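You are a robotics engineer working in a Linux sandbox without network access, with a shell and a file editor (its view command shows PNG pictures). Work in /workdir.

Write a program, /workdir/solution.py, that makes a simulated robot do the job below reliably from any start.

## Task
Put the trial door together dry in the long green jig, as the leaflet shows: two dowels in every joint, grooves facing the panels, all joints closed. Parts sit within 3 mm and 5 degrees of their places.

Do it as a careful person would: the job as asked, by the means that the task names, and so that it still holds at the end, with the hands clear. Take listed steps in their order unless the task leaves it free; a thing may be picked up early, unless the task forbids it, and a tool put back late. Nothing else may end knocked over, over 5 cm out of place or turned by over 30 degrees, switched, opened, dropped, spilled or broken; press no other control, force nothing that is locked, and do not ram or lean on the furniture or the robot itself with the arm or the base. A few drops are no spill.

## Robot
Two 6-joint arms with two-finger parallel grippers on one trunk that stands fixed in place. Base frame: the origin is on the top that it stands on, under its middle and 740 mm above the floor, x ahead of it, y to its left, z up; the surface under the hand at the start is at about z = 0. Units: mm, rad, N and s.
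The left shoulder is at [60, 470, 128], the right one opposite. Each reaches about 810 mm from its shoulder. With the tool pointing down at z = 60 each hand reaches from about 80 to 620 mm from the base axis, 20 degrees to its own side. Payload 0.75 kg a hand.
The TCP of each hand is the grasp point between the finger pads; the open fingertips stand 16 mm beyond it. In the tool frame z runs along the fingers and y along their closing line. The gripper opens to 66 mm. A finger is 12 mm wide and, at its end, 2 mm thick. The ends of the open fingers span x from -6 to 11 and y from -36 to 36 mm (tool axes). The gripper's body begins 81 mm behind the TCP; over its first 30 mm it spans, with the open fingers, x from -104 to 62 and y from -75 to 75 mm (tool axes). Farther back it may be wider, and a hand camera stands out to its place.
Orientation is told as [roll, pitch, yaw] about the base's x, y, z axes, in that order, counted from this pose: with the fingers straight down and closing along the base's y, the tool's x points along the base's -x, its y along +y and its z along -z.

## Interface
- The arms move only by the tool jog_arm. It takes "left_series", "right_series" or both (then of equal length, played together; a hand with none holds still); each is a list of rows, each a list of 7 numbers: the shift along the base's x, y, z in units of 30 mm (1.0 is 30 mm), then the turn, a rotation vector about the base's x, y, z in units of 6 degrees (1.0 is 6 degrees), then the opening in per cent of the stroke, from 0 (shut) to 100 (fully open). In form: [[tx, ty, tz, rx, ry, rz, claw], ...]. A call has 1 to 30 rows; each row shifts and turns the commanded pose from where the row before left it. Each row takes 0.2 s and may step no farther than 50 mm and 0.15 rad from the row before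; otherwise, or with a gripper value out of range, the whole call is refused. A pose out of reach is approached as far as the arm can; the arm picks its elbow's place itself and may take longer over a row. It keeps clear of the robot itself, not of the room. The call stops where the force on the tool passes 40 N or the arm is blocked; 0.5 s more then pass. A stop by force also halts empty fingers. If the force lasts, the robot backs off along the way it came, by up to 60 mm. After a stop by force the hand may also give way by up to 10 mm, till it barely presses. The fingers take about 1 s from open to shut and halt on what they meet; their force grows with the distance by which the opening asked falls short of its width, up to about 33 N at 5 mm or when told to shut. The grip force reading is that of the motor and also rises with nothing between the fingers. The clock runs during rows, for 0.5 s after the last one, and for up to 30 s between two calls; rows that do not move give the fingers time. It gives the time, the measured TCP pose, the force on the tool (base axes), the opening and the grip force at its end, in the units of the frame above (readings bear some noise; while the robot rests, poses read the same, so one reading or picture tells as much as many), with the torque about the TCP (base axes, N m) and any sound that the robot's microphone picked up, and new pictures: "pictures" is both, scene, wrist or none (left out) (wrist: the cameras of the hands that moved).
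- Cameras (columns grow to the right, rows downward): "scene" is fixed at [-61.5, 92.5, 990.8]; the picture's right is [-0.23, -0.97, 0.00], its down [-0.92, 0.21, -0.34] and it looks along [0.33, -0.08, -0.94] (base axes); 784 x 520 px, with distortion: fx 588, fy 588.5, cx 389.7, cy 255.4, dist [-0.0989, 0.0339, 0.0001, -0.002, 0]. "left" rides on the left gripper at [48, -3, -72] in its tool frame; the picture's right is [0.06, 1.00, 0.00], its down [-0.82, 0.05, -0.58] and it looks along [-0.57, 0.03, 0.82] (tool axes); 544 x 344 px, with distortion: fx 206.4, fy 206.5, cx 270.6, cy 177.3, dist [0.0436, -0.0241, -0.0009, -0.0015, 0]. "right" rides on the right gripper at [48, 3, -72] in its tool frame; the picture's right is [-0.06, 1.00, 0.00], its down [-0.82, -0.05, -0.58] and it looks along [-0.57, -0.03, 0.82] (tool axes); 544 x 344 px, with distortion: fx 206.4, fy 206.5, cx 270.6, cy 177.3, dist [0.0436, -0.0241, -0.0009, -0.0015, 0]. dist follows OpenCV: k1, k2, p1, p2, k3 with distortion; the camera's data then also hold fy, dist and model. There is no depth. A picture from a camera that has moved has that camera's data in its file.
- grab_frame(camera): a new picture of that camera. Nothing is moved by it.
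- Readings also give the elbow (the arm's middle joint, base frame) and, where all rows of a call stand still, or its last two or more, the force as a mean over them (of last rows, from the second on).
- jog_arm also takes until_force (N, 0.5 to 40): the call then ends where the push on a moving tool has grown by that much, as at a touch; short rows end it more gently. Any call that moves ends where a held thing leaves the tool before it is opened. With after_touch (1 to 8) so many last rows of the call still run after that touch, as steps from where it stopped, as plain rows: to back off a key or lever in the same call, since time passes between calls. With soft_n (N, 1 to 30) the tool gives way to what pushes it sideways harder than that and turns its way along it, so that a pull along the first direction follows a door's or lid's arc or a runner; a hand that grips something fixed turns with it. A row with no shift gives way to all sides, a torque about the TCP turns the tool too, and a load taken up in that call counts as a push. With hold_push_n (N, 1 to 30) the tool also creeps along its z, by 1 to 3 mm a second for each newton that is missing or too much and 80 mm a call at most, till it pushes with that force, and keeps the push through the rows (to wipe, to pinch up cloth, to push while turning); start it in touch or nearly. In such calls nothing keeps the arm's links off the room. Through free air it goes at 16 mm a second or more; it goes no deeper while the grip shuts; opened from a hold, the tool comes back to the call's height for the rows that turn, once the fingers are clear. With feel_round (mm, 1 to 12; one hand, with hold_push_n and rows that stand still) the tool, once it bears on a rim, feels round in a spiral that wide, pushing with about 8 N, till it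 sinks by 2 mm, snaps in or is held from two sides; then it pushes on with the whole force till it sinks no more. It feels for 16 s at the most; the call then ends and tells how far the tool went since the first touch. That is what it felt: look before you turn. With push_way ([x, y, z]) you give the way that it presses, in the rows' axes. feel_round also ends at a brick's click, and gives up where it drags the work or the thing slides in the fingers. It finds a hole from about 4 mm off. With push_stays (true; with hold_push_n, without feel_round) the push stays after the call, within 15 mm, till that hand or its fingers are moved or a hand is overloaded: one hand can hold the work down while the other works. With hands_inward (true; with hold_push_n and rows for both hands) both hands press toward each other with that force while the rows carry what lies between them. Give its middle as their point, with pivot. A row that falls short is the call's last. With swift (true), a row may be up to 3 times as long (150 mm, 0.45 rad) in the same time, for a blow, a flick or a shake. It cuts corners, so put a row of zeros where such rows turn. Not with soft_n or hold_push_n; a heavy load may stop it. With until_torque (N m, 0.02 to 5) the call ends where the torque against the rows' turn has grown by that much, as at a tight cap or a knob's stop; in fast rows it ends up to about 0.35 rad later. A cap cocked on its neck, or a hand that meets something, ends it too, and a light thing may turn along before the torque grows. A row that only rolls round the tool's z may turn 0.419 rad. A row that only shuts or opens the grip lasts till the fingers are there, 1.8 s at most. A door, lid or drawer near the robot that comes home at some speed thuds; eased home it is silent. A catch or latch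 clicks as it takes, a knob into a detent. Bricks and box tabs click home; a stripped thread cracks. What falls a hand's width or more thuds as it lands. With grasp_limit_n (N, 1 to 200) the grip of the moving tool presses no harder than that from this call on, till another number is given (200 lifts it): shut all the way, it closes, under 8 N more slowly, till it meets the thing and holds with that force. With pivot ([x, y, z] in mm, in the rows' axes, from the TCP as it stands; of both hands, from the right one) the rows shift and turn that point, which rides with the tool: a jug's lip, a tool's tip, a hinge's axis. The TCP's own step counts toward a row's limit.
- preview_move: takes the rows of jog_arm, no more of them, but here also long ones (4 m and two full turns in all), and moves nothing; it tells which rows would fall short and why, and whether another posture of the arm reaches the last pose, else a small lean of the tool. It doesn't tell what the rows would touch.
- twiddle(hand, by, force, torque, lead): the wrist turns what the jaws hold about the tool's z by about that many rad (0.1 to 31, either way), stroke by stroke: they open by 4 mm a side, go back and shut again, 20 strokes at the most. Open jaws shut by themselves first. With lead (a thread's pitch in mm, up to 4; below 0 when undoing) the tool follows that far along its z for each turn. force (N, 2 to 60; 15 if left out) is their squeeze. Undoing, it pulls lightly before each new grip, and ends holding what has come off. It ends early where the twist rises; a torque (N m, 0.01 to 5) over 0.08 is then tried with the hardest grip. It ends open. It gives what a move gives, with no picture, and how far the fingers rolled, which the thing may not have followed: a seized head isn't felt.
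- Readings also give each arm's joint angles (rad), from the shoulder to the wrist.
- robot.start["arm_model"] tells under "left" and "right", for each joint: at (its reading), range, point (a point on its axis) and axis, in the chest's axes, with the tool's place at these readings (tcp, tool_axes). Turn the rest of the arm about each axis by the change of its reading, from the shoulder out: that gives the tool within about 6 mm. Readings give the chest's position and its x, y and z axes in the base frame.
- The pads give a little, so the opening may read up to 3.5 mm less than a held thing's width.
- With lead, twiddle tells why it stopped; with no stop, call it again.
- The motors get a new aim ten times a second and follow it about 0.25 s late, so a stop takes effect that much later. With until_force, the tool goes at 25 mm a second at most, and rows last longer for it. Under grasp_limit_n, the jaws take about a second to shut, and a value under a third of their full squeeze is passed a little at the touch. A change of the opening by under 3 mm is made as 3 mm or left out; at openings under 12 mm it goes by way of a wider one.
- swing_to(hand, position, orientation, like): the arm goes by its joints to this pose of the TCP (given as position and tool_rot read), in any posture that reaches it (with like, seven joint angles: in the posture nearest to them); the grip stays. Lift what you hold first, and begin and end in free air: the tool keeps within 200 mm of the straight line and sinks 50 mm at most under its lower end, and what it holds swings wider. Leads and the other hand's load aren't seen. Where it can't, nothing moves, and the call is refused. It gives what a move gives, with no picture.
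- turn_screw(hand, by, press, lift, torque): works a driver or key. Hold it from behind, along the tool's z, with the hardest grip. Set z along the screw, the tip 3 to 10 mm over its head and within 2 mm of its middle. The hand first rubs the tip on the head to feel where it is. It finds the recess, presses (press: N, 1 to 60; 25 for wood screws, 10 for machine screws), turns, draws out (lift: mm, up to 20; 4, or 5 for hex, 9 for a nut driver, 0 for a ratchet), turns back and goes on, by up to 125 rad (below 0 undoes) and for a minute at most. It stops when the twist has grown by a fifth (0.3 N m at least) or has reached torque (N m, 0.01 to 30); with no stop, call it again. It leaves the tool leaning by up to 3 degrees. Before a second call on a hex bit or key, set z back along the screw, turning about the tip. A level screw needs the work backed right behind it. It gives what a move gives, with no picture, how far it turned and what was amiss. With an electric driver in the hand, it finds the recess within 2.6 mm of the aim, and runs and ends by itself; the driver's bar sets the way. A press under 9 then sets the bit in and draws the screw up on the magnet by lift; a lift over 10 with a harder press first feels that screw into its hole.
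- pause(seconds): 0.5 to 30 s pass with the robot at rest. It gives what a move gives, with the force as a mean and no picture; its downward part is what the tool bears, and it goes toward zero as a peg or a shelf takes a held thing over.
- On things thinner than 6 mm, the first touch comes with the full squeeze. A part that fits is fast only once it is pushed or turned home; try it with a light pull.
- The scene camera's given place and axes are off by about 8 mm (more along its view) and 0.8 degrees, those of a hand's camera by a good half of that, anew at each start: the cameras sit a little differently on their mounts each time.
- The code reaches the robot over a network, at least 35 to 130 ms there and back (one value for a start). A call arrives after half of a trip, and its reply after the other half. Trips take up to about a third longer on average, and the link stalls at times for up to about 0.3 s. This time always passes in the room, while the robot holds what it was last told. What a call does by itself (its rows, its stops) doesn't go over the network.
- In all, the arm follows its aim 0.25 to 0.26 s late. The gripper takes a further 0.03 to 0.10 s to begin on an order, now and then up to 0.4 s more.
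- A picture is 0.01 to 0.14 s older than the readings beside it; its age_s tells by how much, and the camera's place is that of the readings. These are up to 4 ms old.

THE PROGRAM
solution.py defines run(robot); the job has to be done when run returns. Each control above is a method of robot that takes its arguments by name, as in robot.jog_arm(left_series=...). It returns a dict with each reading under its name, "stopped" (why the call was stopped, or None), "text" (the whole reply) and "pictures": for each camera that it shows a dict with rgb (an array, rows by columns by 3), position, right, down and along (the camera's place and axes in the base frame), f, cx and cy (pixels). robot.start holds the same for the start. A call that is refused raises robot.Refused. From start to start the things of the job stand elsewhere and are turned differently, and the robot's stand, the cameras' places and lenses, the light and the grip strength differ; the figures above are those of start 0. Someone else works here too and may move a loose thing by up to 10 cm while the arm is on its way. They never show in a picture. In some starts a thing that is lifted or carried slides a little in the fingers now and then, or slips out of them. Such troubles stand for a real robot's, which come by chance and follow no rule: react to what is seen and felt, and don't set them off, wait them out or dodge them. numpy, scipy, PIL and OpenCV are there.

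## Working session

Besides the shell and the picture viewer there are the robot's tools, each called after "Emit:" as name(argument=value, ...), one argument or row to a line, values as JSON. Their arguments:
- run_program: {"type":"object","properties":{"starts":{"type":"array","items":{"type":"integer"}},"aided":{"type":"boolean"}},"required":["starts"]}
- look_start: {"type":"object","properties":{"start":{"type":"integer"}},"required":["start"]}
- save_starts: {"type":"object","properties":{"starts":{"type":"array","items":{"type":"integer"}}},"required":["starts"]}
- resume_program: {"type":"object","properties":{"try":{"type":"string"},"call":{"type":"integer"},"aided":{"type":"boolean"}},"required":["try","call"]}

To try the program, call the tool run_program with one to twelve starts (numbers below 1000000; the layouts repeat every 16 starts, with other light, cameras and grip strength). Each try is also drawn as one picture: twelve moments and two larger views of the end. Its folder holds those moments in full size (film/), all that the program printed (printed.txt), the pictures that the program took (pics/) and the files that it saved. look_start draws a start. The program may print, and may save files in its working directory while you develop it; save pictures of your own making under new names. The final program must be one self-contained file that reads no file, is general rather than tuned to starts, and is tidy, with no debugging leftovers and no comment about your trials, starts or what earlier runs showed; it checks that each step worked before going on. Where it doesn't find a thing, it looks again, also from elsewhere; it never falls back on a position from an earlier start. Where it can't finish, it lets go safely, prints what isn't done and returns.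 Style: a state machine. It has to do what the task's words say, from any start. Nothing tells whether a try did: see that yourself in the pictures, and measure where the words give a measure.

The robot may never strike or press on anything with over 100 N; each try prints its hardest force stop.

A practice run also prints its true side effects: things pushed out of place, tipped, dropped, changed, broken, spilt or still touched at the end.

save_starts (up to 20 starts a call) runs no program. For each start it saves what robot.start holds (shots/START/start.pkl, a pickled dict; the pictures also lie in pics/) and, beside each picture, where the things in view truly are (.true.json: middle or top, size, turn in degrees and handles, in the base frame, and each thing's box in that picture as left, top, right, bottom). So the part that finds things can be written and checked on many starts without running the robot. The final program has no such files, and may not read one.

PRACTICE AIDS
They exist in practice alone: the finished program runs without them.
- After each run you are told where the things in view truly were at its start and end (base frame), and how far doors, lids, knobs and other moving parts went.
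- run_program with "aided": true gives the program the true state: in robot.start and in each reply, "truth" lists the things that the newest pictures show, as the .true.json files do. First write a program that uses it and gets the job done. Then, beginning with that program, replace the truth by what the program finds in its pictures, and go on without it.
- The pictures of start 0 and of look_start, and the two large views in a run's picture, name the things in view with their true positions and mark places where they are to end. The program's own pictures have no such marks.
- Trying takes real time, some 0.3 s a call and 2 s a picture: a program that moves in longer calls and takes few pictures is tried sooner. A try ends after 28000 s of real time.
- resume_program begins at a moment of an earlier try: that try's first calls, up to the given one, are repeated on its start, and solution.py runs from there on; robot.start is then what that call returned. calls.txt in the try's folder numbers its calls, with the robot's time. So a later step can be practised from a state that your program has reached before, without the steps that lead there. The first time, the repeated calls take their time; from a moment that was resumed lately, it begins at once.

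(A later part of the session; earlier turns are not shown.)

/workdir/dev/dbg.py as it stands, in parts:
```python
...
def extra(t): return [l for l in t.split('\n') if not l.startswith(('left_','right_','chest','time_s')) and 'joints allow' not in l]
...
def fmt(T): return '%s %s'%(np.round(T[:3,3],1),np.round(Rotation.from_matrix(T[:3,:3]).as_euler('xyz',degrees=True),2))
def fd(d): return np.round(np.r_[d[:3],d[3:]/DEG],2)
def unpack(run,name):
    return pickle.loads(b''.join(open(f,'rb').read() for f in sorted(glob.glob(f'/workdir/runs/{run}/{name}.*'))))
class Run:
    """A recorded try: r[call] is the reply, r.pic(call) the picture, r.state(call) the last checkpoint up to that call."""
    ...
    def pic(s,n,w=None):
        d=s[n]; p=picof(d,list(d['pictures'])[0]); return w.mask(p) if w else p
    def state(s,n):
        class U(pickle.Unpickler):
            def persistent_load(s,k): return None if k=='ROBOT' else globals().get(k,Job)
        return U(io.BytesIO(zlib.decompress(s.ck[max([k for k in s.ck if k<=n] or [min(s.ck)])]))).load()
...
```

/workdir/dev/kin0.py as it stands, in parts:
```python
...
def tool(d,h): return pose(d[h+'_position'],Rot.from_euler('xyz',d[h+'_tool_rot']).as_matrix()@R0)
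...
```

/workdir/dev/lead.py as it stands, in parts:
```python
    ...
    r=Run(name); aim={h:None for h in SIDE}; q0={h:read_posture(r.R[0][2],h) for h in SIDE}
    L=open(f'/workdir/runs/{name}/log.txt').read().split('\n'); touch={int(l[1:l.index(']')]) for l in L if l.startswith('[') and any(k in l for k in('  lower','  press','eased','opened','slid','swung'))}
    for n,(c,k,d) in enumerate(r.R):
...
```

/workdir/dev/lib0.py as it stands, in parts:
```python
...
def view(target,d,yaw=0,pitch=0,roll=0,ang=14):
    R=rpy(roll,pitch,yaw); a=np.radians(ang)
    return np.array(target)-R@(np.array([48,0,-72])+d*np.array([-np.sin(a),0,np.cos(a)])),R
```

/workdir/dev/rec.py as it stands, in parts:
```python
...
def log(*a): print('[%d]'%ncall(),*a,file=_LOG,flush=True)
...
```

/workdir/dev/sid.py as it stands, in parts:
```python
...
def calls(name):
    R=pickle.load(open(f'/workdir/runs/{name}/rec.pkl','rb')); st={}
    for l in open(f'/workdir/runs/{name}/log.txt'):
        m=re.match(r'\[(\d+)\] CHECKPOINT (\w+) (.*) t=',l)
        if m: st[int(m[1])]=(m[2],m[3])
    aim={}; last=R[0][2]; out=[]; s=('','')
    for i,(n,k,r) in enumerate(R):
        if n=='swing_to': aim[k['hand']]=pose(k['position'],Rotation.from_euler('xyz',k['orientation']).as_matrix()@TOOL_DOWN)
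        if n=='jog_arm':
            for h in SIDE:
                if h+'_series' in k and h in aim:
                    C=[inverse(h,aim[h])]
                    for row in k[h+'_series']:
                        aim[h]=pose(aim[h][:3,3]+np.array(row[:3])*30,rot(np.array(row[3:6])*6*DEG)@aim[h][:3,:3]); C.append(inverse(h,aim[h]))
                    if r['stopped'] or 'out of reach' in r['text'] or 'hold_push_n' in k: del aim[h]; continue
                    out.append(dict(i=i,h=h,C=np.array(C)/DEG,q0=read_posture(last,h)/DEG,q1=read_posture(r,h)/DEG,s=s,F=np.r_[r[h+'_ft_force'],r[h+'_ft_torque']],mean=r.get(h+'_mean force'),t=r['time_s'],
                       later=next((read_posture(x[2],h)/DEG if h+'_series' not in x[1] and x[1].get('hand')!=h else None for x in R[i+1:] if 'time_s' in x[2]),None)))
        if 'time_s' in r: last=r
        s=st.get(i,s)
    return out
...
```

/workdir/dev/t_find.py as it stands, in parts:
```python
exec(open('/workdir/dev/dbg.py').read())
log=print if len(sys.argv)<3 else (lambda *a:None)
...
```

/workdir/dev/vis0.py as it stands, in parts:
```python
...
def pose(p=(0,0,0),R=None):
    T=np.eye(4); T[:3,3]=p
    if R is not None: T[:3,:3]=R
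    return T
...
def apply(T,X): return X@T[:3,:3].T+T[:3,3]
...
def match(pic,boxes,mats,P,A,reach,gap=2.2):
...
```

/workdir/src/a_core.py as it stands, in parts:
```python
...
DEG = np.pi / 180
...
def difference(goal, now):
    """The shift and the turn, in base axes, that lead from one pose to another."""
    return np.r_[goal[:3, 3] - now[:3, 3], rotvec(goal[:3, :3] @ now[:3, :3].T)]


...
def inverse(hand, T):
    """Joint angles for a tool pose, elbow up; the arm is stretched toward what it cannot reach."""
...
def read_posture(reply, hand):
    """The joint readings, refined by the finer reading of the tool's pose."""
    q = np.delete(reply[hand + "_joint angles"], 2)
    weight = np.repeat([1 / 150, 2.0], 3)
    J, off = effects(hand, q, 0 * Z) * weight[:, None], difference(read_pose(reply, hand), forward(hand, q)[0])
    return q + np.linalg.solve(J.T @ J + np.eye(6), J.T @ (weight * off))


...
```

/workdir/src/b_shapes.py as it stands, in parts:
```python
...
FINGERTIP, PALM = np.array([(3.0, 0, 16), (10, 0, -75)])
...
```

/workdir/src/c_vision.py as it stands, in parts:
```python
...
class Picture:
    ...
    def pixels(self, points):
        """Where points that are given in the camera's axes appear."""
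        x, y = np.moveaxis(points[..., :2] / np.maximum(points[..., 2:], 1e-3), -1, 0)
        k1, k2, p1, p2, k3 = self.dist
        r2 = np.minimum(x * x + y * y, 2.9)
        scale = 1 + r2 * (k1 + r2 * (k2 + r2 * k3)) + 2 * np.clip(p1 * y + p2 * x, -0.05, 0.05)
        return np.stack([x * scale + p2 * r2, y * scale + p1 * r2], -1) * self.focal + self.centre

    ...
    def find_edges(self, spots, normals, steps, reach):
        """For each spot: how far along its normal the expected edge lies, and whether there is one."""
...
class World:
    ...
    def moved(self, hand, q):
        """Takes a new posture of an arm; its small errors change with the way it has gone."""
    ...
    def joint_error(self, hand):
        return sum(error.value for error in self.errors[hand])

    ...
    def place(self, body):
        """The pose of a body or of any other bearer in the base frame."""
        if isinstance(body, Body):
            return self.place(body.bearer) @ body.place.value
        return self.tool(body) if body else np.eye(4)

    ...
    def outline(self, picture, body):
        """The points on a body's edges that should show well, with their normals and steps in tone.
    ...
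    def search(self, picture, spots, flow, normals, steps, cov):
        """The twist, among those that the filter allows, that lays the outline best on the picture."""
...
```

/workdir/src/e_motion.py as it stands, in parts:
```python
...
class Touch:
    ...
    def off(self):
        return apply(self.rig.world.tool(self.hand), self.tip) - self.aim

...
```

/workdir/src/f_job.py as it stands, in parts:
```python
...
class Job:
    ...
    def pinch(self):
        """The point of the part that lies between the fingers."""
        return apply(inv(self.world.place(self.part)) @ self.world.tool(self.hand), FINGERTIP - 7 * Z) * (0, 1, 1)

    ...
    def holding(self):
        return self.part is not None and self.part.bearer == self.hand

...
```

View /workdir/pics/a.png

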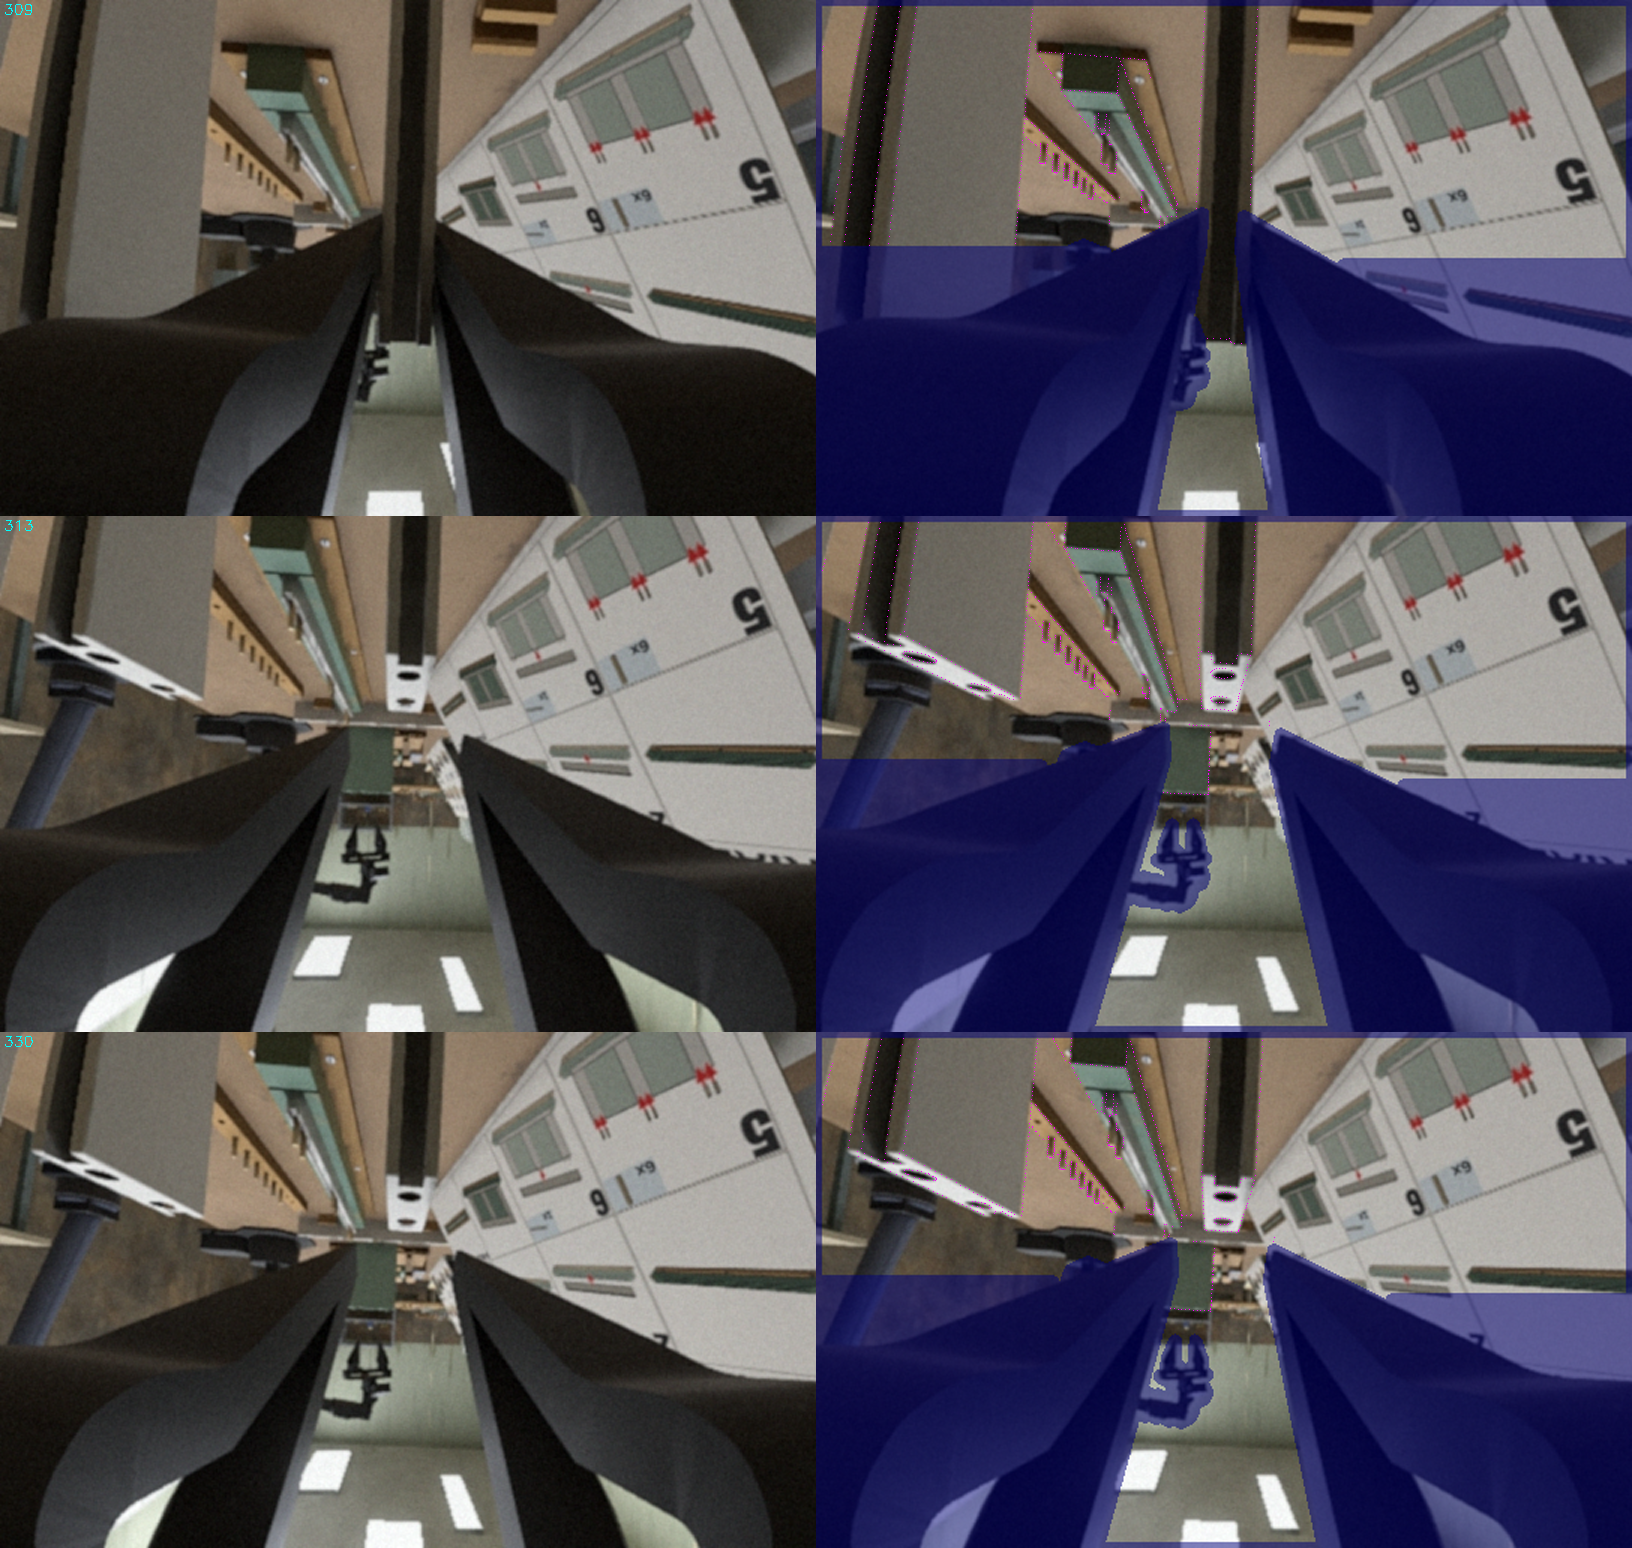

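```bash
cd /workdir && cat > dev/shares.py <<'E'
import glob,re,collections,numpy as np
st=collections.defaultdict(list); held=[]
for f in sorted(glob.glob('runs/0[567][0-9]_start*/log.txt')):
    if f[5:8] not in ('059','066','069','053','071'): continue
    for l in open(f):
        m=re.search(r'CHECKPOINT (\w+) (.*) t=',l)
        if m: s,p=m[1],m[2]; p='dowel '+p.split()[1] if p.startswith('dowel') else p; continue
        m=re.match(r'\[(\d+)\]\s+look load ([\d.]+)',l)
        if m: st[p,s=='hoist'].append((float(m[2]),f[5:8]+'_'+f[14:-8],int(m[1]),s))
        m=re.match(r'\[(\d+)\]\s+held (\d+ )?\[(.*)\]',l)
        if m:
            v=np.array(m[3].split(),float)
            if abs(v[1:3]).max()>3.5 or abs(v[3])>2.5: held.append((f[5:8]+'_'+f[14:-8],m[1],s,p,v[1:4].tolist()))
for k,v in sorted(st.items()):
    v.sort(); print(k,len(v),np.percentile([x[0] for x in v],[1,5,25,50]).round(2),*['%.2f:%s@%d:%s'%x for x in v[:6] if not k[1]])
for h in held: print(*h)
E
python3 dev/shares.py
```

```text
('bottom rail', False) 189 [0.57 0.6  0.67 0.71] 0.53:066_85@64:push 0.57:071_128@59:push 0.57:071_130@63:push 0.58:066_85@56:poise 0.58:066_93@58:poise 0.59:071_126@65:push
('bottom rail', True) 60 [0.59 0.62 0.69 0.78]
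('dowel in', False) 805 [0.5  0.59 0.7  0.81] 0.42:053_66@1216:poise 0.46:053_64@804:poise 0.46:066_90@639:poise 0.46:069_101@651:poise 0.48:053_63@767:poise 0.48:066_96@694:poise
('dowel in', True) 340 [0.32 0.53 0.71 0.83]
('dowel under', False) 856 [0.49 0.61 0.73 0.8 ] 0.37:066_90@158:carry 0.37:066_96@168:poise 0.41:053_71@198:carry 0.43:053_64@154:carry 0.43:069_101@206:carry 0.44:053_62@230:carry
('dowel under', True) 354 [0.37 0.5  0.66 0.79]
('left panel', False) 519 [0.42 0.67 0.83 0.89] 0.21:053_66@591:carry 0.26:053_66@679:slide 0.33:053_66@685:zip 0.35:053_66@643:slide 0.36:053_66@625:slide 0.41:053_66@661:slide
('left panel', True) 58 [0.73 0.82 0.9  0.93]
('left stile', False) 327 [0.6  0.65 0.74 0.82] 0.56:071_127@662:poise 0.56:071_127@666:poise 0.57:071_127@674:push 0.60:066_93@545:slide 0.60:071_127@656:slide 0.61:053_64@698:slide
('left stile', True) 58 [0.54 0.61 0.65 0.68]
('muntin', False) 501 [0.66 0.74 0.83 0.86] 0.57:066_93@457:slide 0.63:066_93@460:poise 0.64:059_80@479:slide 0.65:066_93@468:push 0.65:071_127@491:slide 0.66:071_127@488:carry
('muntin', True) 58 [0.89 0.9  0.94 0.96]
('right panel', False) 426 [0.69 0.75 0.82 0.86] 0.65:069_107@539:carry 0.65:069_107@542:slide 0.66:059_75@485:slide 0.67:059_81@533:slide 0.69:059_81@530:carry 0.70:053_64@491:poise
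('right panel', True) 58 [0.69 0.73 0.82 0.87]
('right stile', False) 331 [0.77 0.8  0.84 0.86] 0.73:066_85@567:carry 0.75:071_127@350:poise 0.76:071_129@529:zip 0.77:059_81@580:slide 0.77:066_92@502:carry 0.78:071_129@532:zip
('right stile', True) 58 [0.1  0.11 0.13 0.18]
('top rail', False) 283 [0.77 0.81 0.85 0.89] 0.73:059_87@906:carry 0.76:069_101@884:carry 0.77:069_101@897:push 0.77:071_130@909:push 0.78:059_87@910:poise 0.78:059_87@923:push
('top rail', True) 55 [0.73 0.74 0.81 0.87]
053_62 44 hoist bottom rail [-5.66, 2.86, 0.66]
053_62 50 carry bottom rail [-5.48, 3.28, 0.74]
053_62 579 hoist right panel [5.13, 2.9, 0.9]
053_62 585 carry right panel [4.24, 3.23, 0.61]
053_63 43 hoist bottom rail [-4.3, -8.14, 0.83]
053_63 49 carry bottom rail [-3.93, -7.5, 1.02]
053_63 373 hoist right panel [4.15, -0.46, 1.15]
053_63 379 carry right panel [3.6, -0.24, 0.88]
053_63 610 hoist left stile [1.16, -23.65, 0.0]
053_63 619 carry left stile [2.06, -23.35, 0.32]
053_64 43 hoist bottom rail [-3.42, -5.54, 1.65]
053_64 49 carry bottom rail [-3.29, -5.18, 1.9]
053_65 859 hoist top rail [-5.07, -5.4, -0.31]
053_65 865 carry top rail [5.08, -5.09, -0.72]
053_66 44 hoist bottom rail [-4.01, 3.94, 0.4]
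053_66 50 carry bottom rail [-3.75, 4.17, 0.56]
053_66 539 carry left panel [15.29, 2.54, 7.18]
053_66 591 carry left panel [61.08, 22.81, 23.92]
053_67 44 hoist bottom rail [-0.94, -6.62, 1.43]
053_67 50 carry bottom rail [-0.84, -6.49, 1.53]
053_68 43 hoist bottom rail [-3.25, -8.03, 0.75]
053_68 49 carry bottom rail [-3.42, -8.27, 0.69]
053_69 44 hoist bottom rail [-0.83, -6.55, 2.03]
053_69 50 carry bottom rail [-0.89, -6.6, 2.04]
053_69 372 hoist left panel [13.07, 5.8, 4.5]
053_69 953 carry top rail [3.73, -1.65, -0.52]
053_70 549 hoist right panel [-0.51, 5.14, -0.43]
053_70 555 carry right panel [-3.51, 5.68, 0.87]
053_71 46 hoist bottom rail [0.58, -4.09, -0.55]
053_71 52 carry bottom rail [0.66, -3.99, -0.5]
053_71 563 hoist right panel [5.43, 3.01, 0.7]
053_71 569 carry right panel [4.37, 2.81, 0.25]
053_71 661 carry right stile [1.14, -4.68, -0.39]
053_71 1016 hoist top rail [-1.84, 5.22, -0.82]
053_71 1022 carry top rail [-2.38, 5.36, -0.89]
053_74 391 hoist right panel [-4.59, 6.22, -1.42]
053_74 397 carry right panel [-4.85, 6.95, 0.84]
053_74 512 hoist left panel [0.64, -4.06, -0.16]
053_74 519 carry left panel [0.03, -4.04, -0.27]
053_74 573 hoist left stile [0.55, -4.56, 0.39]
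053_74 580 carry left stile [1.52, -4.58, 0.71]
059_72 532 hoist right panel [-4.19, -0.08, -1.0]
059_72 538 carry right panel [-4.54, -0.19, -1.22]
059_73 44 hoist bottom rail [-3.9, -8.56, 0.88]
059_73 50 carry bottom rail [-3.82, -8.29, 1.03]
059_76 528 hoist right panel [-4.18, 6.95, -1.18]
059_76 534 carry right panel [-4.18, 2.51, 2.62]
059_77 43 hoist bottom rail [-2.13, -9.24, 1.55]
059_77 49 carry bottom rail [-1.84, -8.68, 1.74]
059_77 421 carry muntin [-12.26, -2.08, -3.94]
059_78 478 hoist right panel [-7.33, -8.1, -2.33]
059_78 484 carry right panel [-6.74, -7.95, -0.29]
059_78 532 carry right stile [-1.38, -3.65, -0.25]
059_79 43 hoist bottom rail [-2.64, -7.23, 1.64]
059_79 49 carry bottom rail [-2.52, -7.05, 1.91]
059_80 43 hoist bottom rail [-4.07, -4.14, 1.03]
059_80 49 carry bottom rail [-3.58, -3.27, 1.2]
059_81 47 hoist bottom rail [4.4, -3.92, 2.63]
059_81 54 carry bottom rail [4.24, -4.11, 2.61]
059_81 530 carry right panel [3.79, 0.06, 1.28]
059_82 436 hoist muntin [-3.61, 1.28, -0.82]
059_82 444 carry muntin [-3.74, 1.43, -0.9]
059_83 44 hoist bottom rail [-2.35, -3.86, 0.84]
059_83 546 carry left panel [16.0, 1.96, 4.85]
059_87 542 carry right stile [1.67, -23.85, -0.1]
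066_84 44 hoist bottom rail [-1.39, -8.88, 3.3]
066_84 50 carry bottom rail [-2.29, -10.25, 3.23]
066_84 419 carry muntin [-4.04, 1.08, -0.91]
066_85 47 hoist bottom rail [-1.49, 5.96, 1.0]
066_85 53 carry bottom rail [-1.44, 5.99, 1.08]
066_85 509 hoist right panel [-3.35, 4.68, -0.44]
066_85 515 carry right panel [-5.72, 5.02, 1.23]
066_86 799 hoist dowel in [1.98, 3.54, 0.44]
066_89 46 hoist bottom rail [-2.89, -6.14, 1.59]
066_89 52 carry bottom rail [-2.8, -6.02, 1.82]
066_89 379 carry right panel [-5.85, 4.3, -0.15]
066_94 47 hoist bottom rail [-5.55, 8.04, 0.58]
066_94 53 carry bottom rail [-4.94, 8.7, 0.84]
066_95 44 hoist bottom rail [-3.59, -10.23, -0.19]
066_95 50 carry bottom rail [-3.1, -9.54, -0.05]
066_95 445 hoist right panel [-3.63, -0.37, -1.18]
066_95 932 hoist top rail [-4.62, 2.46, -1.03]
066_96 43 hoist bottom rail [-3.53, -4.03, 0.65]
066_96 49 carry bottom rail [-3.5, -3.92, 0.57]
066_96 389 hoist right panel [2.68, -3.74, 1.06]
069_100 376 carry right panel [-5.9, 5.87, 0.71]
069_100 427 carry muntin [-3.92, 0.07, -1.06]
069_101 45 hoist bottom rail [-2.48, 4.61, 0.54]
069_101 51 carry bottom rail [-2.55, 4.27, 0.56]
069_102 498 hoist right panel [-1.03, 6.11, -0.21]
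069_102 504 carry right panel [-7.52, 8.31, 1.04]
069_103 371 carry left panel [-3.9, -0.1, -0.63]
069_103 870 hoist top rail [-1.2, 3.58, -0.36]
069_103 880 carry top rail [-1.27, 3.68, -0.34]
069_104 44 hoist bottom rail [-2.25, -5.32, 1.05]
069_104 50 carry bottom rail [-2.11, -5.18, 1.16]
069_105 44 hoist bottom rail [-5.82, -5.31, 0.59]
069_105 50 carry bottom rail [-5.51, -4.84, 0.91]
069_105 604 hoist dowel in [-1.32, 3.61, -0.2]
069_105 867 hoist top rail [-0.05, -4.71, 0.52]
069_105 876 carry top rail [0.54, -4.71, -0.24]
069_106 600 hoist left stile [2.45, -13.68, 0.59]
069_106 609 carry left stile [2.46, -13.16, 0.7]
069_107 45 hoist bottom rail [-1.92, -5.87, 1.13]
069_107 51 carry bottom rail [-1.61, -5.36, 1.3]
069_107 595 carry right stile [3.68, 0.22, 0.69]
069_108 43 hoist bottom rail [-1.79, -6.69, 1.1]
069_108 49 carry bottom rail [-1.38, -5.9, 1.37]
069_97 472 hoist right panel [-10.57, 8.86, -1.1]
069_97 478 carry right panel [-8.37, 8.87, 0.94]
069_98 409 hoist right panel [9.15, -2.7, 0.31]
069_99 44 hoist bottom rail [0.66, -7.46, 1.43]
069_99 50 carry bottom rail [0.47, -7.87, 1.36]
069_99 532 carry left panel [6.9, 0.12, 1.6]
071_115 49 carry bottom rail [-0.65, -4.01, 1.23]
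071_122 45 hoist bottom rail [1.98, -8.56, 0.23]
071_122 51 carry bottom rail [2.03, -8.52, 0.25]
071_122 388 hoist right panel [-4.81, 0.82, -0.74]
071_123 44 hoist bottom rail [-0.17, -6.98, 0.82]
071_123 50 carry bottom rail [0.11, -6.34, 0.95]
071_123 351 carry left panel [-2.0, -4.8, -0.84]
071_125 43 hoist bottom rail [-0.15, -8.38, 1.77]
071_125 49 carry bottom rail [0.15, -8.47, 2.39]
071_125 391 hoist right panel [-7.39, 6.04, -2.26]
071_125 397 carry right panel [-7.73, 6.77, -0.16]
071_127 44 hoist bottom rail [-2.07, -7.25, 1.77]
071_127 50 carry bottom rail [-2.04, -10.02, 1.76]
071_127 488 carry muntin [-4.12, -0.26, -0.8]
071_127 557 hoist left panel [4.37, 1.36, 1.1]
071_127 564 carry left panel [-17.28, -11.32, -6.24]
071_127 590 carry left panel [-12.48, -11.04, -4.84]
071_127 642 hoist left stile [1.18, -19.54, 0.11]
071_127 648 carry left stile [1.37, -19.09, 0.23]
071_127 972 carry top rail [2.28, -3.83, 0.06]
071_128 43 hoist bottom rail [-7.28, -8.06, -2.0]
071_128 49 carry bottom rail [-6.4, -6.86, -1.47]
071_130 365 hoist right panel [5.16, -0.81, 1.68]
071_131 44 hoist bottom rail [-2.22, -5.97, 1.06]
071_131 50 carry bottom rail [-2.25, -6.06, 1.11]
071_131 397 carry right panel [-4.75, -3.91, -2.19]
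071_131 545 carry left stile [2.64, -4.32, 0.81]
```

```bash
cd /workdir && cat > dev/depth.py <<'E'
"""depth.py RUN...: height of each part's foot as reckoned at the grasp, and the pinch's depth at grasp, after hoist, after carry"""
exec(open('/workdir/dev/dbg.py').read())
import re
for name in sys.argv[1:]:
    r=Run.__new__(Run); r.base,r.ck=unpack(name,'ck'); est={}
    for l in open(f'/workdir/runs/{name}/log.txt'):
        m=re.match(r'\[(\d+)\] CHECKPOINT (\w+) (.*) t=',l)
        if not m or 'dowel' in m[3]: continue
        n,s=int(m[1]),m[2]
        if s=='slide': s='poise'
        if s=='hoist': est={}
        if s in('hoist','carry','poise') and s not in est:
            j=r.state(n)
            if not j.holding(): continue
            P=j.pinch(); est[s]=j.piece.shape.size[2]-P[2]
            if s=='hoist': foot=apply(j.source,P*Y)[2]; xy=j.source[:2,3]-j.world.place(j.jig)[:2,3]
            if s=='poise' and len(est)==3: print(name[:3],name[9:],m[3].replace(' ','_'),*np.round([*xy,foot,*est.values()],1))
E
cat dev/par2; (python3 dev/depth.py $(cd runs; ls -d 066_* 069_start9* 069_start10[0-2]) > /tmp/d1.txt &  python3 dev/depth.py $(cd runs; ls -d 071_* 069_start10[3-8]) > /tmp/d2.txt; wait); cat /tmp/d1.txt /tmp/d2.txt > /tmp/d.txt; grep bottom /tmp/d.txt; python3 - <<'E'
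import numpy as np,collections
d=collections.defaultdict(list)
for l in open('/tmp/d.txt'):
    w=l.split(); d[w[2]].append([float(x) for x in w[5:]])
for k,v in d.items():
    v=np.array(v); print(k,len(v),'foot',v[:,0].mean().round(1),v[:,0].std().round(1),'planned',v[:,1].mean().round(1),'hoist',np.sort(v[:,2])[[0,1,2,-2,-1]],'carry',np.sort(v[:,3])[[0,1,2,-2,-1]],'corr',np.corrcoef(v[:,0],v[:,3]-v[:,1])[0,1].round(2),'diff',(v[:,3]-v[:,2]).std().round(1))
E
```

```text
#!/bin/bash
# par2 script args... : splits the args over two cores
export OMP_NUM_THREADS=1 OPENBLAS_NUM_THREADS=1
s=$1; shift
python3 $s $(printf '%s\n' "$@" | awk 'NR%2') > /tmp/o1 2>&1 & python3 $s $(printf '%s\n' "$@" | awk 'NR%2==0') > /tmp/o2 2>&1; wait; cat /tmp/o1 /tmp/o2
066 84 bottom_rail -8.0 217.9 1.8 -1.4 -0.4 -1.8
066 85 bottom_rail 139.5 -33.8 2.4 12.7 12.1 12.1
066 86 bottom_rail -188.7 149.3 0.8 5.6 5.1 5.7
066 88 bottom_rail 99.0 119.1 2.7 6.0 5.1 4.9
066 89 bottom_rail 47.4 248.2 6.4 0.5 -0.2 -0.1
066 90 bottom_rail 147.8 -3.8 1.1 7.0 6.4 6.5
066 91 bottom_rail -181.2 -12.4 -0.6 5.5 5.8 6.5
066 92 bottom_rail 46.2 249.4 7.9 7.0 5.9 7.1
066 93 bottom_rail 45.9 248.6 5.5 6.3 5.7 6.1
066 94 bottom_rail 130.9 -17.0 2.6 14.0 14.1 14.8
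066 95 bottom_rail 49.2 248.1 6.5 -4.5 -4.2 -3.5
066 96 bottom_rail 41.5 249.5 7.2 1.9 2.0 2.1
069 100 bottom_rail -8.1 217.4 2.1 6.9 6.7 6.5
069 101 bottom_rail 139.4 -33.7 3.5 12.4 10.7 10.4
069 102 bottom_rail -188.3 150.3 0.2 5.9 5.5 6.7
069 97 bottom_rail 83.7 99.9 0.3 7.0 6.7 6.6
069 98 bottom_rail 150.3 25.7 1.0 7.9 7.5 7.6
069 99 bottom_rail 84.9 87.9 1.3 -0.3 -1.5 -1.9
069 103 bottom_rail 135.1 -42.0 2.2 4.8 4.5 4.7
069 104 bottom_rail 98.9 119.2 0.9 1.4 0.7 0.9
069 105 bottom_rail 47.3 248.2 6.4 1.8 0.7 1.2
069 106 bottom_rail 147.7 -3.7 1.1 4.3 4.2 4.5
069 107 bottom_rail -181.3 -13.2 -0.7 0.1 0.2 0.7
069 108 bottom_rail 45.6 249.1 7.6 -0.2 -0.7 0.0
071 115 bottom_rail 83.9 87.5 3.5 4.4 2.6 2.0
071 121 bottom_rail 47.9 248.9 6.2 6.1 5.4 6.4
071 122 bottom_rail 147.7 -3.3 0.3 -1.9 -2.3 -2.3
071 123 bottom_rail -181.7 -12.2 0.2 -1.1 -1.0 -0.3
071 124 bottom_rail 45.6 249.2 7.4 6.2 5.1 6.0
071 125 bottom_rail 46.3 248.4 6.1 -2.7 -2.5 -2.6
071 126 bottom_rail 130.8 -17.9 2.1 9.0 9.1 9.4
071 127 bottom_rail 48.8 247.8 6.5 -1.2 -1.3 -4.1
071 128 bottom_rail 41.5 249.4 7.3 -0.5 -2.1 -0.9
071 129 bottom_rail 81.5 100.7 -0.5 6.6 6.2 6.6
071 130 bottom_rail 149.8 25.1 1.2 8.8 8.0 8.9
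071 131 bottom_rail 83.6 87.8 0.5 0.3 0.1 -0.0
bottom_rail 36 foot 3.1 2.8 planned 4.1 hoist [-4.2 -2.5 -2.3 12.1 14.1] carry [-4.1 -3.5 -2.6 12.1 14.8] corr -0.16 diff 0.7
right_stile 34 foot 6.0 1.1 planned 17.2 hoist [ 7.   7.1  7.2 24.8 24.9] carry [ 7.7  7.8  8.  24.8 25.3] corr 0.13 diff 0.5
right_panel 34 foot 5.2 3.0 planned 21.5 hoist [17.4 18.4 19.7 27.3 29.9] carry [17.3 18.9 19.7 29.7 30.2] corr -0.81 diff 1.4
muntin 34 foot 6.4 0.8 planned 21.6 hoist [20.8 20.8 20.9 22.6 22.7] carry [20.7 20.7 20.7 22.5 22.5] corr 0.02 diff 0.1
left_panel 34 foot 5.7 1.2 planned 14.2 hoist [ 6.2  6.3  6.3 25.  26. ] carry [-2.9  6.1  6.2 24.8 26.4] corr -0.02 diff 2.1
left_stile 35 foot 6.0 0.6 planned 21.3 hoist [ 1.5  7.3 20.3 22.4 22.4] carry [ 1.9  7.8 17.  22.8 22.8] corr 0.12 diff 0.9
top_rail 33 foot 6.3 1.3 planned 14.6 hoist [ 9.  13.2 13.3 16.2 18.5] carry [ 9.1  9.9 11.2 16.6 18.6] corr 0.46 diff 1.0
```

```bash
cd /workdir && cat > /tmp/res.py <<'E'
exec(open('/workdir/dev/dbg.py').read())
for name,n in (('071_start115',311),('071_start115',306),('071_start115',448)):
    r=Run(name); j=r.state(n); w=j.world; p=r.pic(n,w); b=j.part
    P,N,S=w.outline(p,b); view=w.view(p,b)[0]; spots=p.pixels(apply(view,P)); off,found=p.find_edges(spots,N,S,3)
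    D=norm(apply(view,P),axis=1)
    key=np.round(P[:,:2],0)*(P[:,2:]<179.9)
    print(name,n)
    for k in np.unique(key,axis=0):
        m=(key==k).all(1); print(k,m.sum(),'found',found[m].mean().round(2),'off',np.percentile(off[m]*np.sign(N[m,0]),[10,50,90]).round(2),'dist',D[m].min().round(),D[m].max().round())
E
python3 /tmp/res.py
```

```text
071_start115 311
[-6. 21.] 28 found 0.04 off [-2.75 -2.75 -2.75] dist 70.0 93.0
[0. 0.] 7 found 1.0 off [-1.33 -0.45  1.12] dist 69.0 74.0
[ 6. 21.] 29 found 0.07 off [-2.75 -2.75 -2.75] dist 71.0 94.0
071_start115 306
[-6. 21.] 21 found 0.05 off [-2.75 -2.75 -2.75] dist 76.0 93.0
[-3. 16.] 2 found 1.0 off [-0.3  -0.24 -0.17] dist 81.0 81.0
[0. 0.] 84 found 0.99 off [-0.79 -0.12  0.4 ] dist 76.0 115.0
[ 6. 21.] 22 found 0.05 off [-2.75 -2.75 -2.75] dist 77.0 95.0
071_start115 448
[-6. 21.] 55 found 1.0 off [-0.18  0.03  0.25] dist 66.0 187.0
[ -3. -21.] 1 found 1.0 off [0.13 0.13 0.13] dist 93.0 93.0
[-3. 16.] 2 found 1.0 off [0.11 0.17 0.22] dist 60.0 61.0
[-0. -0.] 74 found 0.99 off [-0.44  0.02  0.77] dist 56.0 93.0
[ 6. 21.] 56 found 1.0 off [-0.25 -0.04  0.21] dist 66.0 190.0
```

```bash
cd /workdir && cat > /tmp/br.py <<'E'
exec(open('/workdir/dev/dbg.py').read())
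import re
for name in sys.argv[1:]:
    r=Run(name); L=open(f'/workdir/runs/{name}/log.txt').read()
    a=int(re.search(r'\[(\d+)\] CHECKPOINT grasp bottom',L)[1]); b=int(re.search(r'\[(\d+)\] CHECKPOINT hoist bottom',L)[1])
    j=r.state(a); w=j.world; h=j.hand; goal=w.place(j.part)@j.piece.grip
    print(name,h,'goal',fmt(goal),'q',inverse(h,goal)/DEG)
    for n in range(a,b+1):
        d=r[n]; w.moved(h,read_posture(d,h)); print(n,d['call'],len(d['args'].get(h+'_series',[])),fd(difference(w.tool(h)@pose(FINGERTIP),goal@pose(FINGERTIP))),(w.q[h]+w.joint_error(h)-inverse(h,goal))/DEG,d[h+'_ft_force'],[l[:60] for l in extra(d['text'])][:1])
E
python3 /tmp/br.py 066_start95 066_start94 071_start125 071_start122
```

```text
066_start95 left goal [382.7 243.7  51.5] [179.06  -0.08 179.21] q [ 35.41  15.23 104.89  -0.84  60.48  35.04]
34 grab_frame 0 [-5.07  1.37 53.47  0.55 -1.01 -0.22] [ 0.84 -5.49 -3.34 -1.05  8.36  0.89] [0.8, 0.0, 2.3] ['taken']
35 jog_arm 11 [-5.78  1.39  8.74  0.87 -0.93 -0.45] [ 1.02 -1.86  0.89 -1.42  0.75  1.25] [-0.1, -0.8, 2.5] []
36 jog_arm 5 [-4.65  0.23  7.52  0.66 -1.42 -0.29] [ 1.12 -1.8   1.07 -1.57  0.01  1.62] [-0.6, 0.6, 1.1] []
37 jog_arm 6 [-4.65  1.99  8.66  0.88 -1.07 -0.12] [ 0.9  -1.82  0.86 -1.51  0.65  1.51] [-4.8, 1.5, 0.8] []
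38 jog_arm 5 [-3.2   0.97  7.15  0.44 -1.64 -0.12] [ 0.88 -1.84  1.2  -1.52 -0.4   1.53] [2.7, -2.0, 1.3] []
39 jog_arm 6 [-5.04  1.96  7.65  0.94 -1.24 -0.14] [ 1.02 -1.84  1.11 -1.7   0.32  1.72] [-3.9, 2.0, 0.0] []
40 jog_arm 6 [-3.5   0.81 10.34  0.79 -1.16 -0.17] [ 0.93 -1.79  0.43 -1.5   0.91  1.48] [-6.0, 4.2, -1.3] []
41 jog_arm 3 [-3.49  1.18 10.51  0.79 -1.04 -0.18] [ 0.84 -1.78  0.39 -1.41  1.04  1.33] [-6.4, 3.7, 0.6] []
066_start94 left goal [453.4  33.4  47.7] [176.59   3.24 104.64] q [ 48.52  51.82  41.91  -1.6   81.84 -26.58]
37 grab_frame 0 [-7.38 -0.18 53.93 -0.67 -0.93 -0.18] [ 0.67 -3.54 -3.53 -0.28  5.96  0.31] [-7.5, 10.7, -1.2] ['taken']
38 jog_arm 11 [-7.53  0.78  6.12 -0.51 -0.87 -0.33] [ 0.63 -3.29  5.13 -0.36 -2.79  0.42] [-1.2, 2.4, 1.1] []
39 jog_arm 7 [-6.77  1.85 -0.9  -0.33 -1.25 -0.31] [ 0.66 -3.28  6.49 -0.79 -4.26  0.57] [-6.6, 8.0, -2.0] []
40 jog_arm 7 [-6.67  1.44 -2.01 -0.66 -1.14 -0.24] [ 0.56 -3.32  6.77 -0.49 -4.68  0.53] [-5.9, 7.4, -2.6] []
41 jog_arm 7 [-7.07  1.97 -6.54 -0.63 -1.12 -0.34] [ 0.56 -3.3   7.61 -0.49 -5.51  0.45] [-0.2, 0.5, -1.4] []
42 jog_arm 8 [-7.75  3.18 -8.03 -0.45 -0.99 -0.24] [ 0.54 -3.4   8.07 -0.52 -5.65  0.54] [-2.7, 3.9, -3.4] []
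43 jog_arm 8 [-7.92  3.8  -9.55 -0.35 -0.97 -0.22] [ 0.53 -3.4   8.36 -0.57 -5.85  0.57] [-4.4, 4.8, -2.6] []
44 jog_arm 3 [-7.44  3.87 -8.49 -0.62 -0.73 -0.13] [ 0.36 -3.42  8.18 -0.2  -5.7   0.42] [-4.3, 5.4, -0.1] []
071_start125 left goal [386.1 246.7  51.1] [179.57   0.02 179.89] q [ 34.59  15.24 104.96  -0.42  60.02  34.69]
33 grab_frame 0 [-4.73  0.3  51.99  1.08 -1.39 -0.2 ] [ 1.29 -5.26 -3.36 -1.78  8.14  1.7 ] [1.2, -0.6, 2.7] ['taken']
34 jog_arm 11 [-4.    0.4   7.11  1.18 -1.65 -0.3 ] [ 1.34 -1.64  0.93 -2.22  0.1   2.15] [1.2, -0.6, 3.6] []
35 jog_arm 6 [-3.2   1.24  7.9   1.61 -1.69 -0.21] [ 1.38 -1.54  0.62 -2.62  0.54  2.46] [-5.6, 3.6, 0.4] []
36 jog_arm 6 [-2.75  0.8   5.86  1.41 -2.12 -0.23] [ 1.44 -1.54  1.07 -2.76 -0.37  2.6 ] [1.2, -1.6, 2.1] []
37 jog_arm 6 [-2.5   0.4   6.31  1.21 -2.   -0.11] [ 1.34 -1.53  0.94 -2.48 -0.29  2.47] [-5.8, 3.4, -0.9] []
38 jog_arm 6 [-3.94  0.51  6.47  1.18 -1.54 -0.11] [ 1.29 -1.53  0.9  -2.14  0.1   2.24] [-4.2, 2.7, -0.6] []
39 jog_arm 6 [-1.67  0.24  8.63  1.5  -1.74 -0.  ] [ 1.33 -1.37  0.21 -2.56  0.68  2.58] [-6.2, 3.3, -0.4] []
40 jog_arm 3 [-1.15  0.4   8.72  1.34 -1.72 -0.07] [ 1.19 -1.38  0.19 -2.4   0.61  2.29] [-1.4, 0.6, 1.7] []
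071_start122 left goal [460.8  -2.9  45.5] [176.66  15.07 100.26] q [ 48.12  51.07  45.03   5.3   69.35 -32.42]
35 grab_frame 0 [ 0.4  -2.06 49.42 -0.56 -0.38 -0.22] [ 0.05 -0.78 -7.84 -0.08  7.94  0.59] [-10.0, 11.5, -2.0] ['taken']
36 jog_arm 12 [-0.65  0.05 -4.02 -0.02  0.27  0.19] [-0.02  0.17  0.43  0.19 -0.45  0.11] [-6.1, 5.6, -0.4] []
37 jog_arm 4 [ 1.08  0.09  2.65  0.12 -0.07  0.22] [-0.02  0.16 -0.82 -0.21  0.68  0.3 ] [-3.4, 3.6, -1.8] []
38 jog_arm 4 [ 1.14  0.47  0.1   0.14 -0.07  0.23] [-0.04  0.18 -0.37 -0.21  0.23  0.24] [6.1, -5.8, 1.3] []
39 jog_arm 4 [ 0.52 -1.52  4.71 -0.31  0.15  0.17] [-0.04  0.17 -1.18  0.26  0.86  0.2 ] [-6.5, 7.2, -2.0] []
40 jog_arm 4 [ 0.2  -0.02 -1.26  0.08  0.09  0.23] [ 0.    0.22 -0.2  -0.05  0.08  0.25] [7.2, -7.9, 1.4] []
41 jog_arm 4 [ 1.93 -1.31  8.12 -0.22 -0.23  0.12] [-0.04  0.12 -1.73 -0.09  1.28  0.22] [1.5, -1.6, 0.4] []
42 jog_arm 3 [ 1.93 -1.76  8.27 -0.32 -0.24  0.18] [-0.02  0.13 -1.76 -0.05  1.21  0.29] [1.2, -1.0, 1.5] []
```

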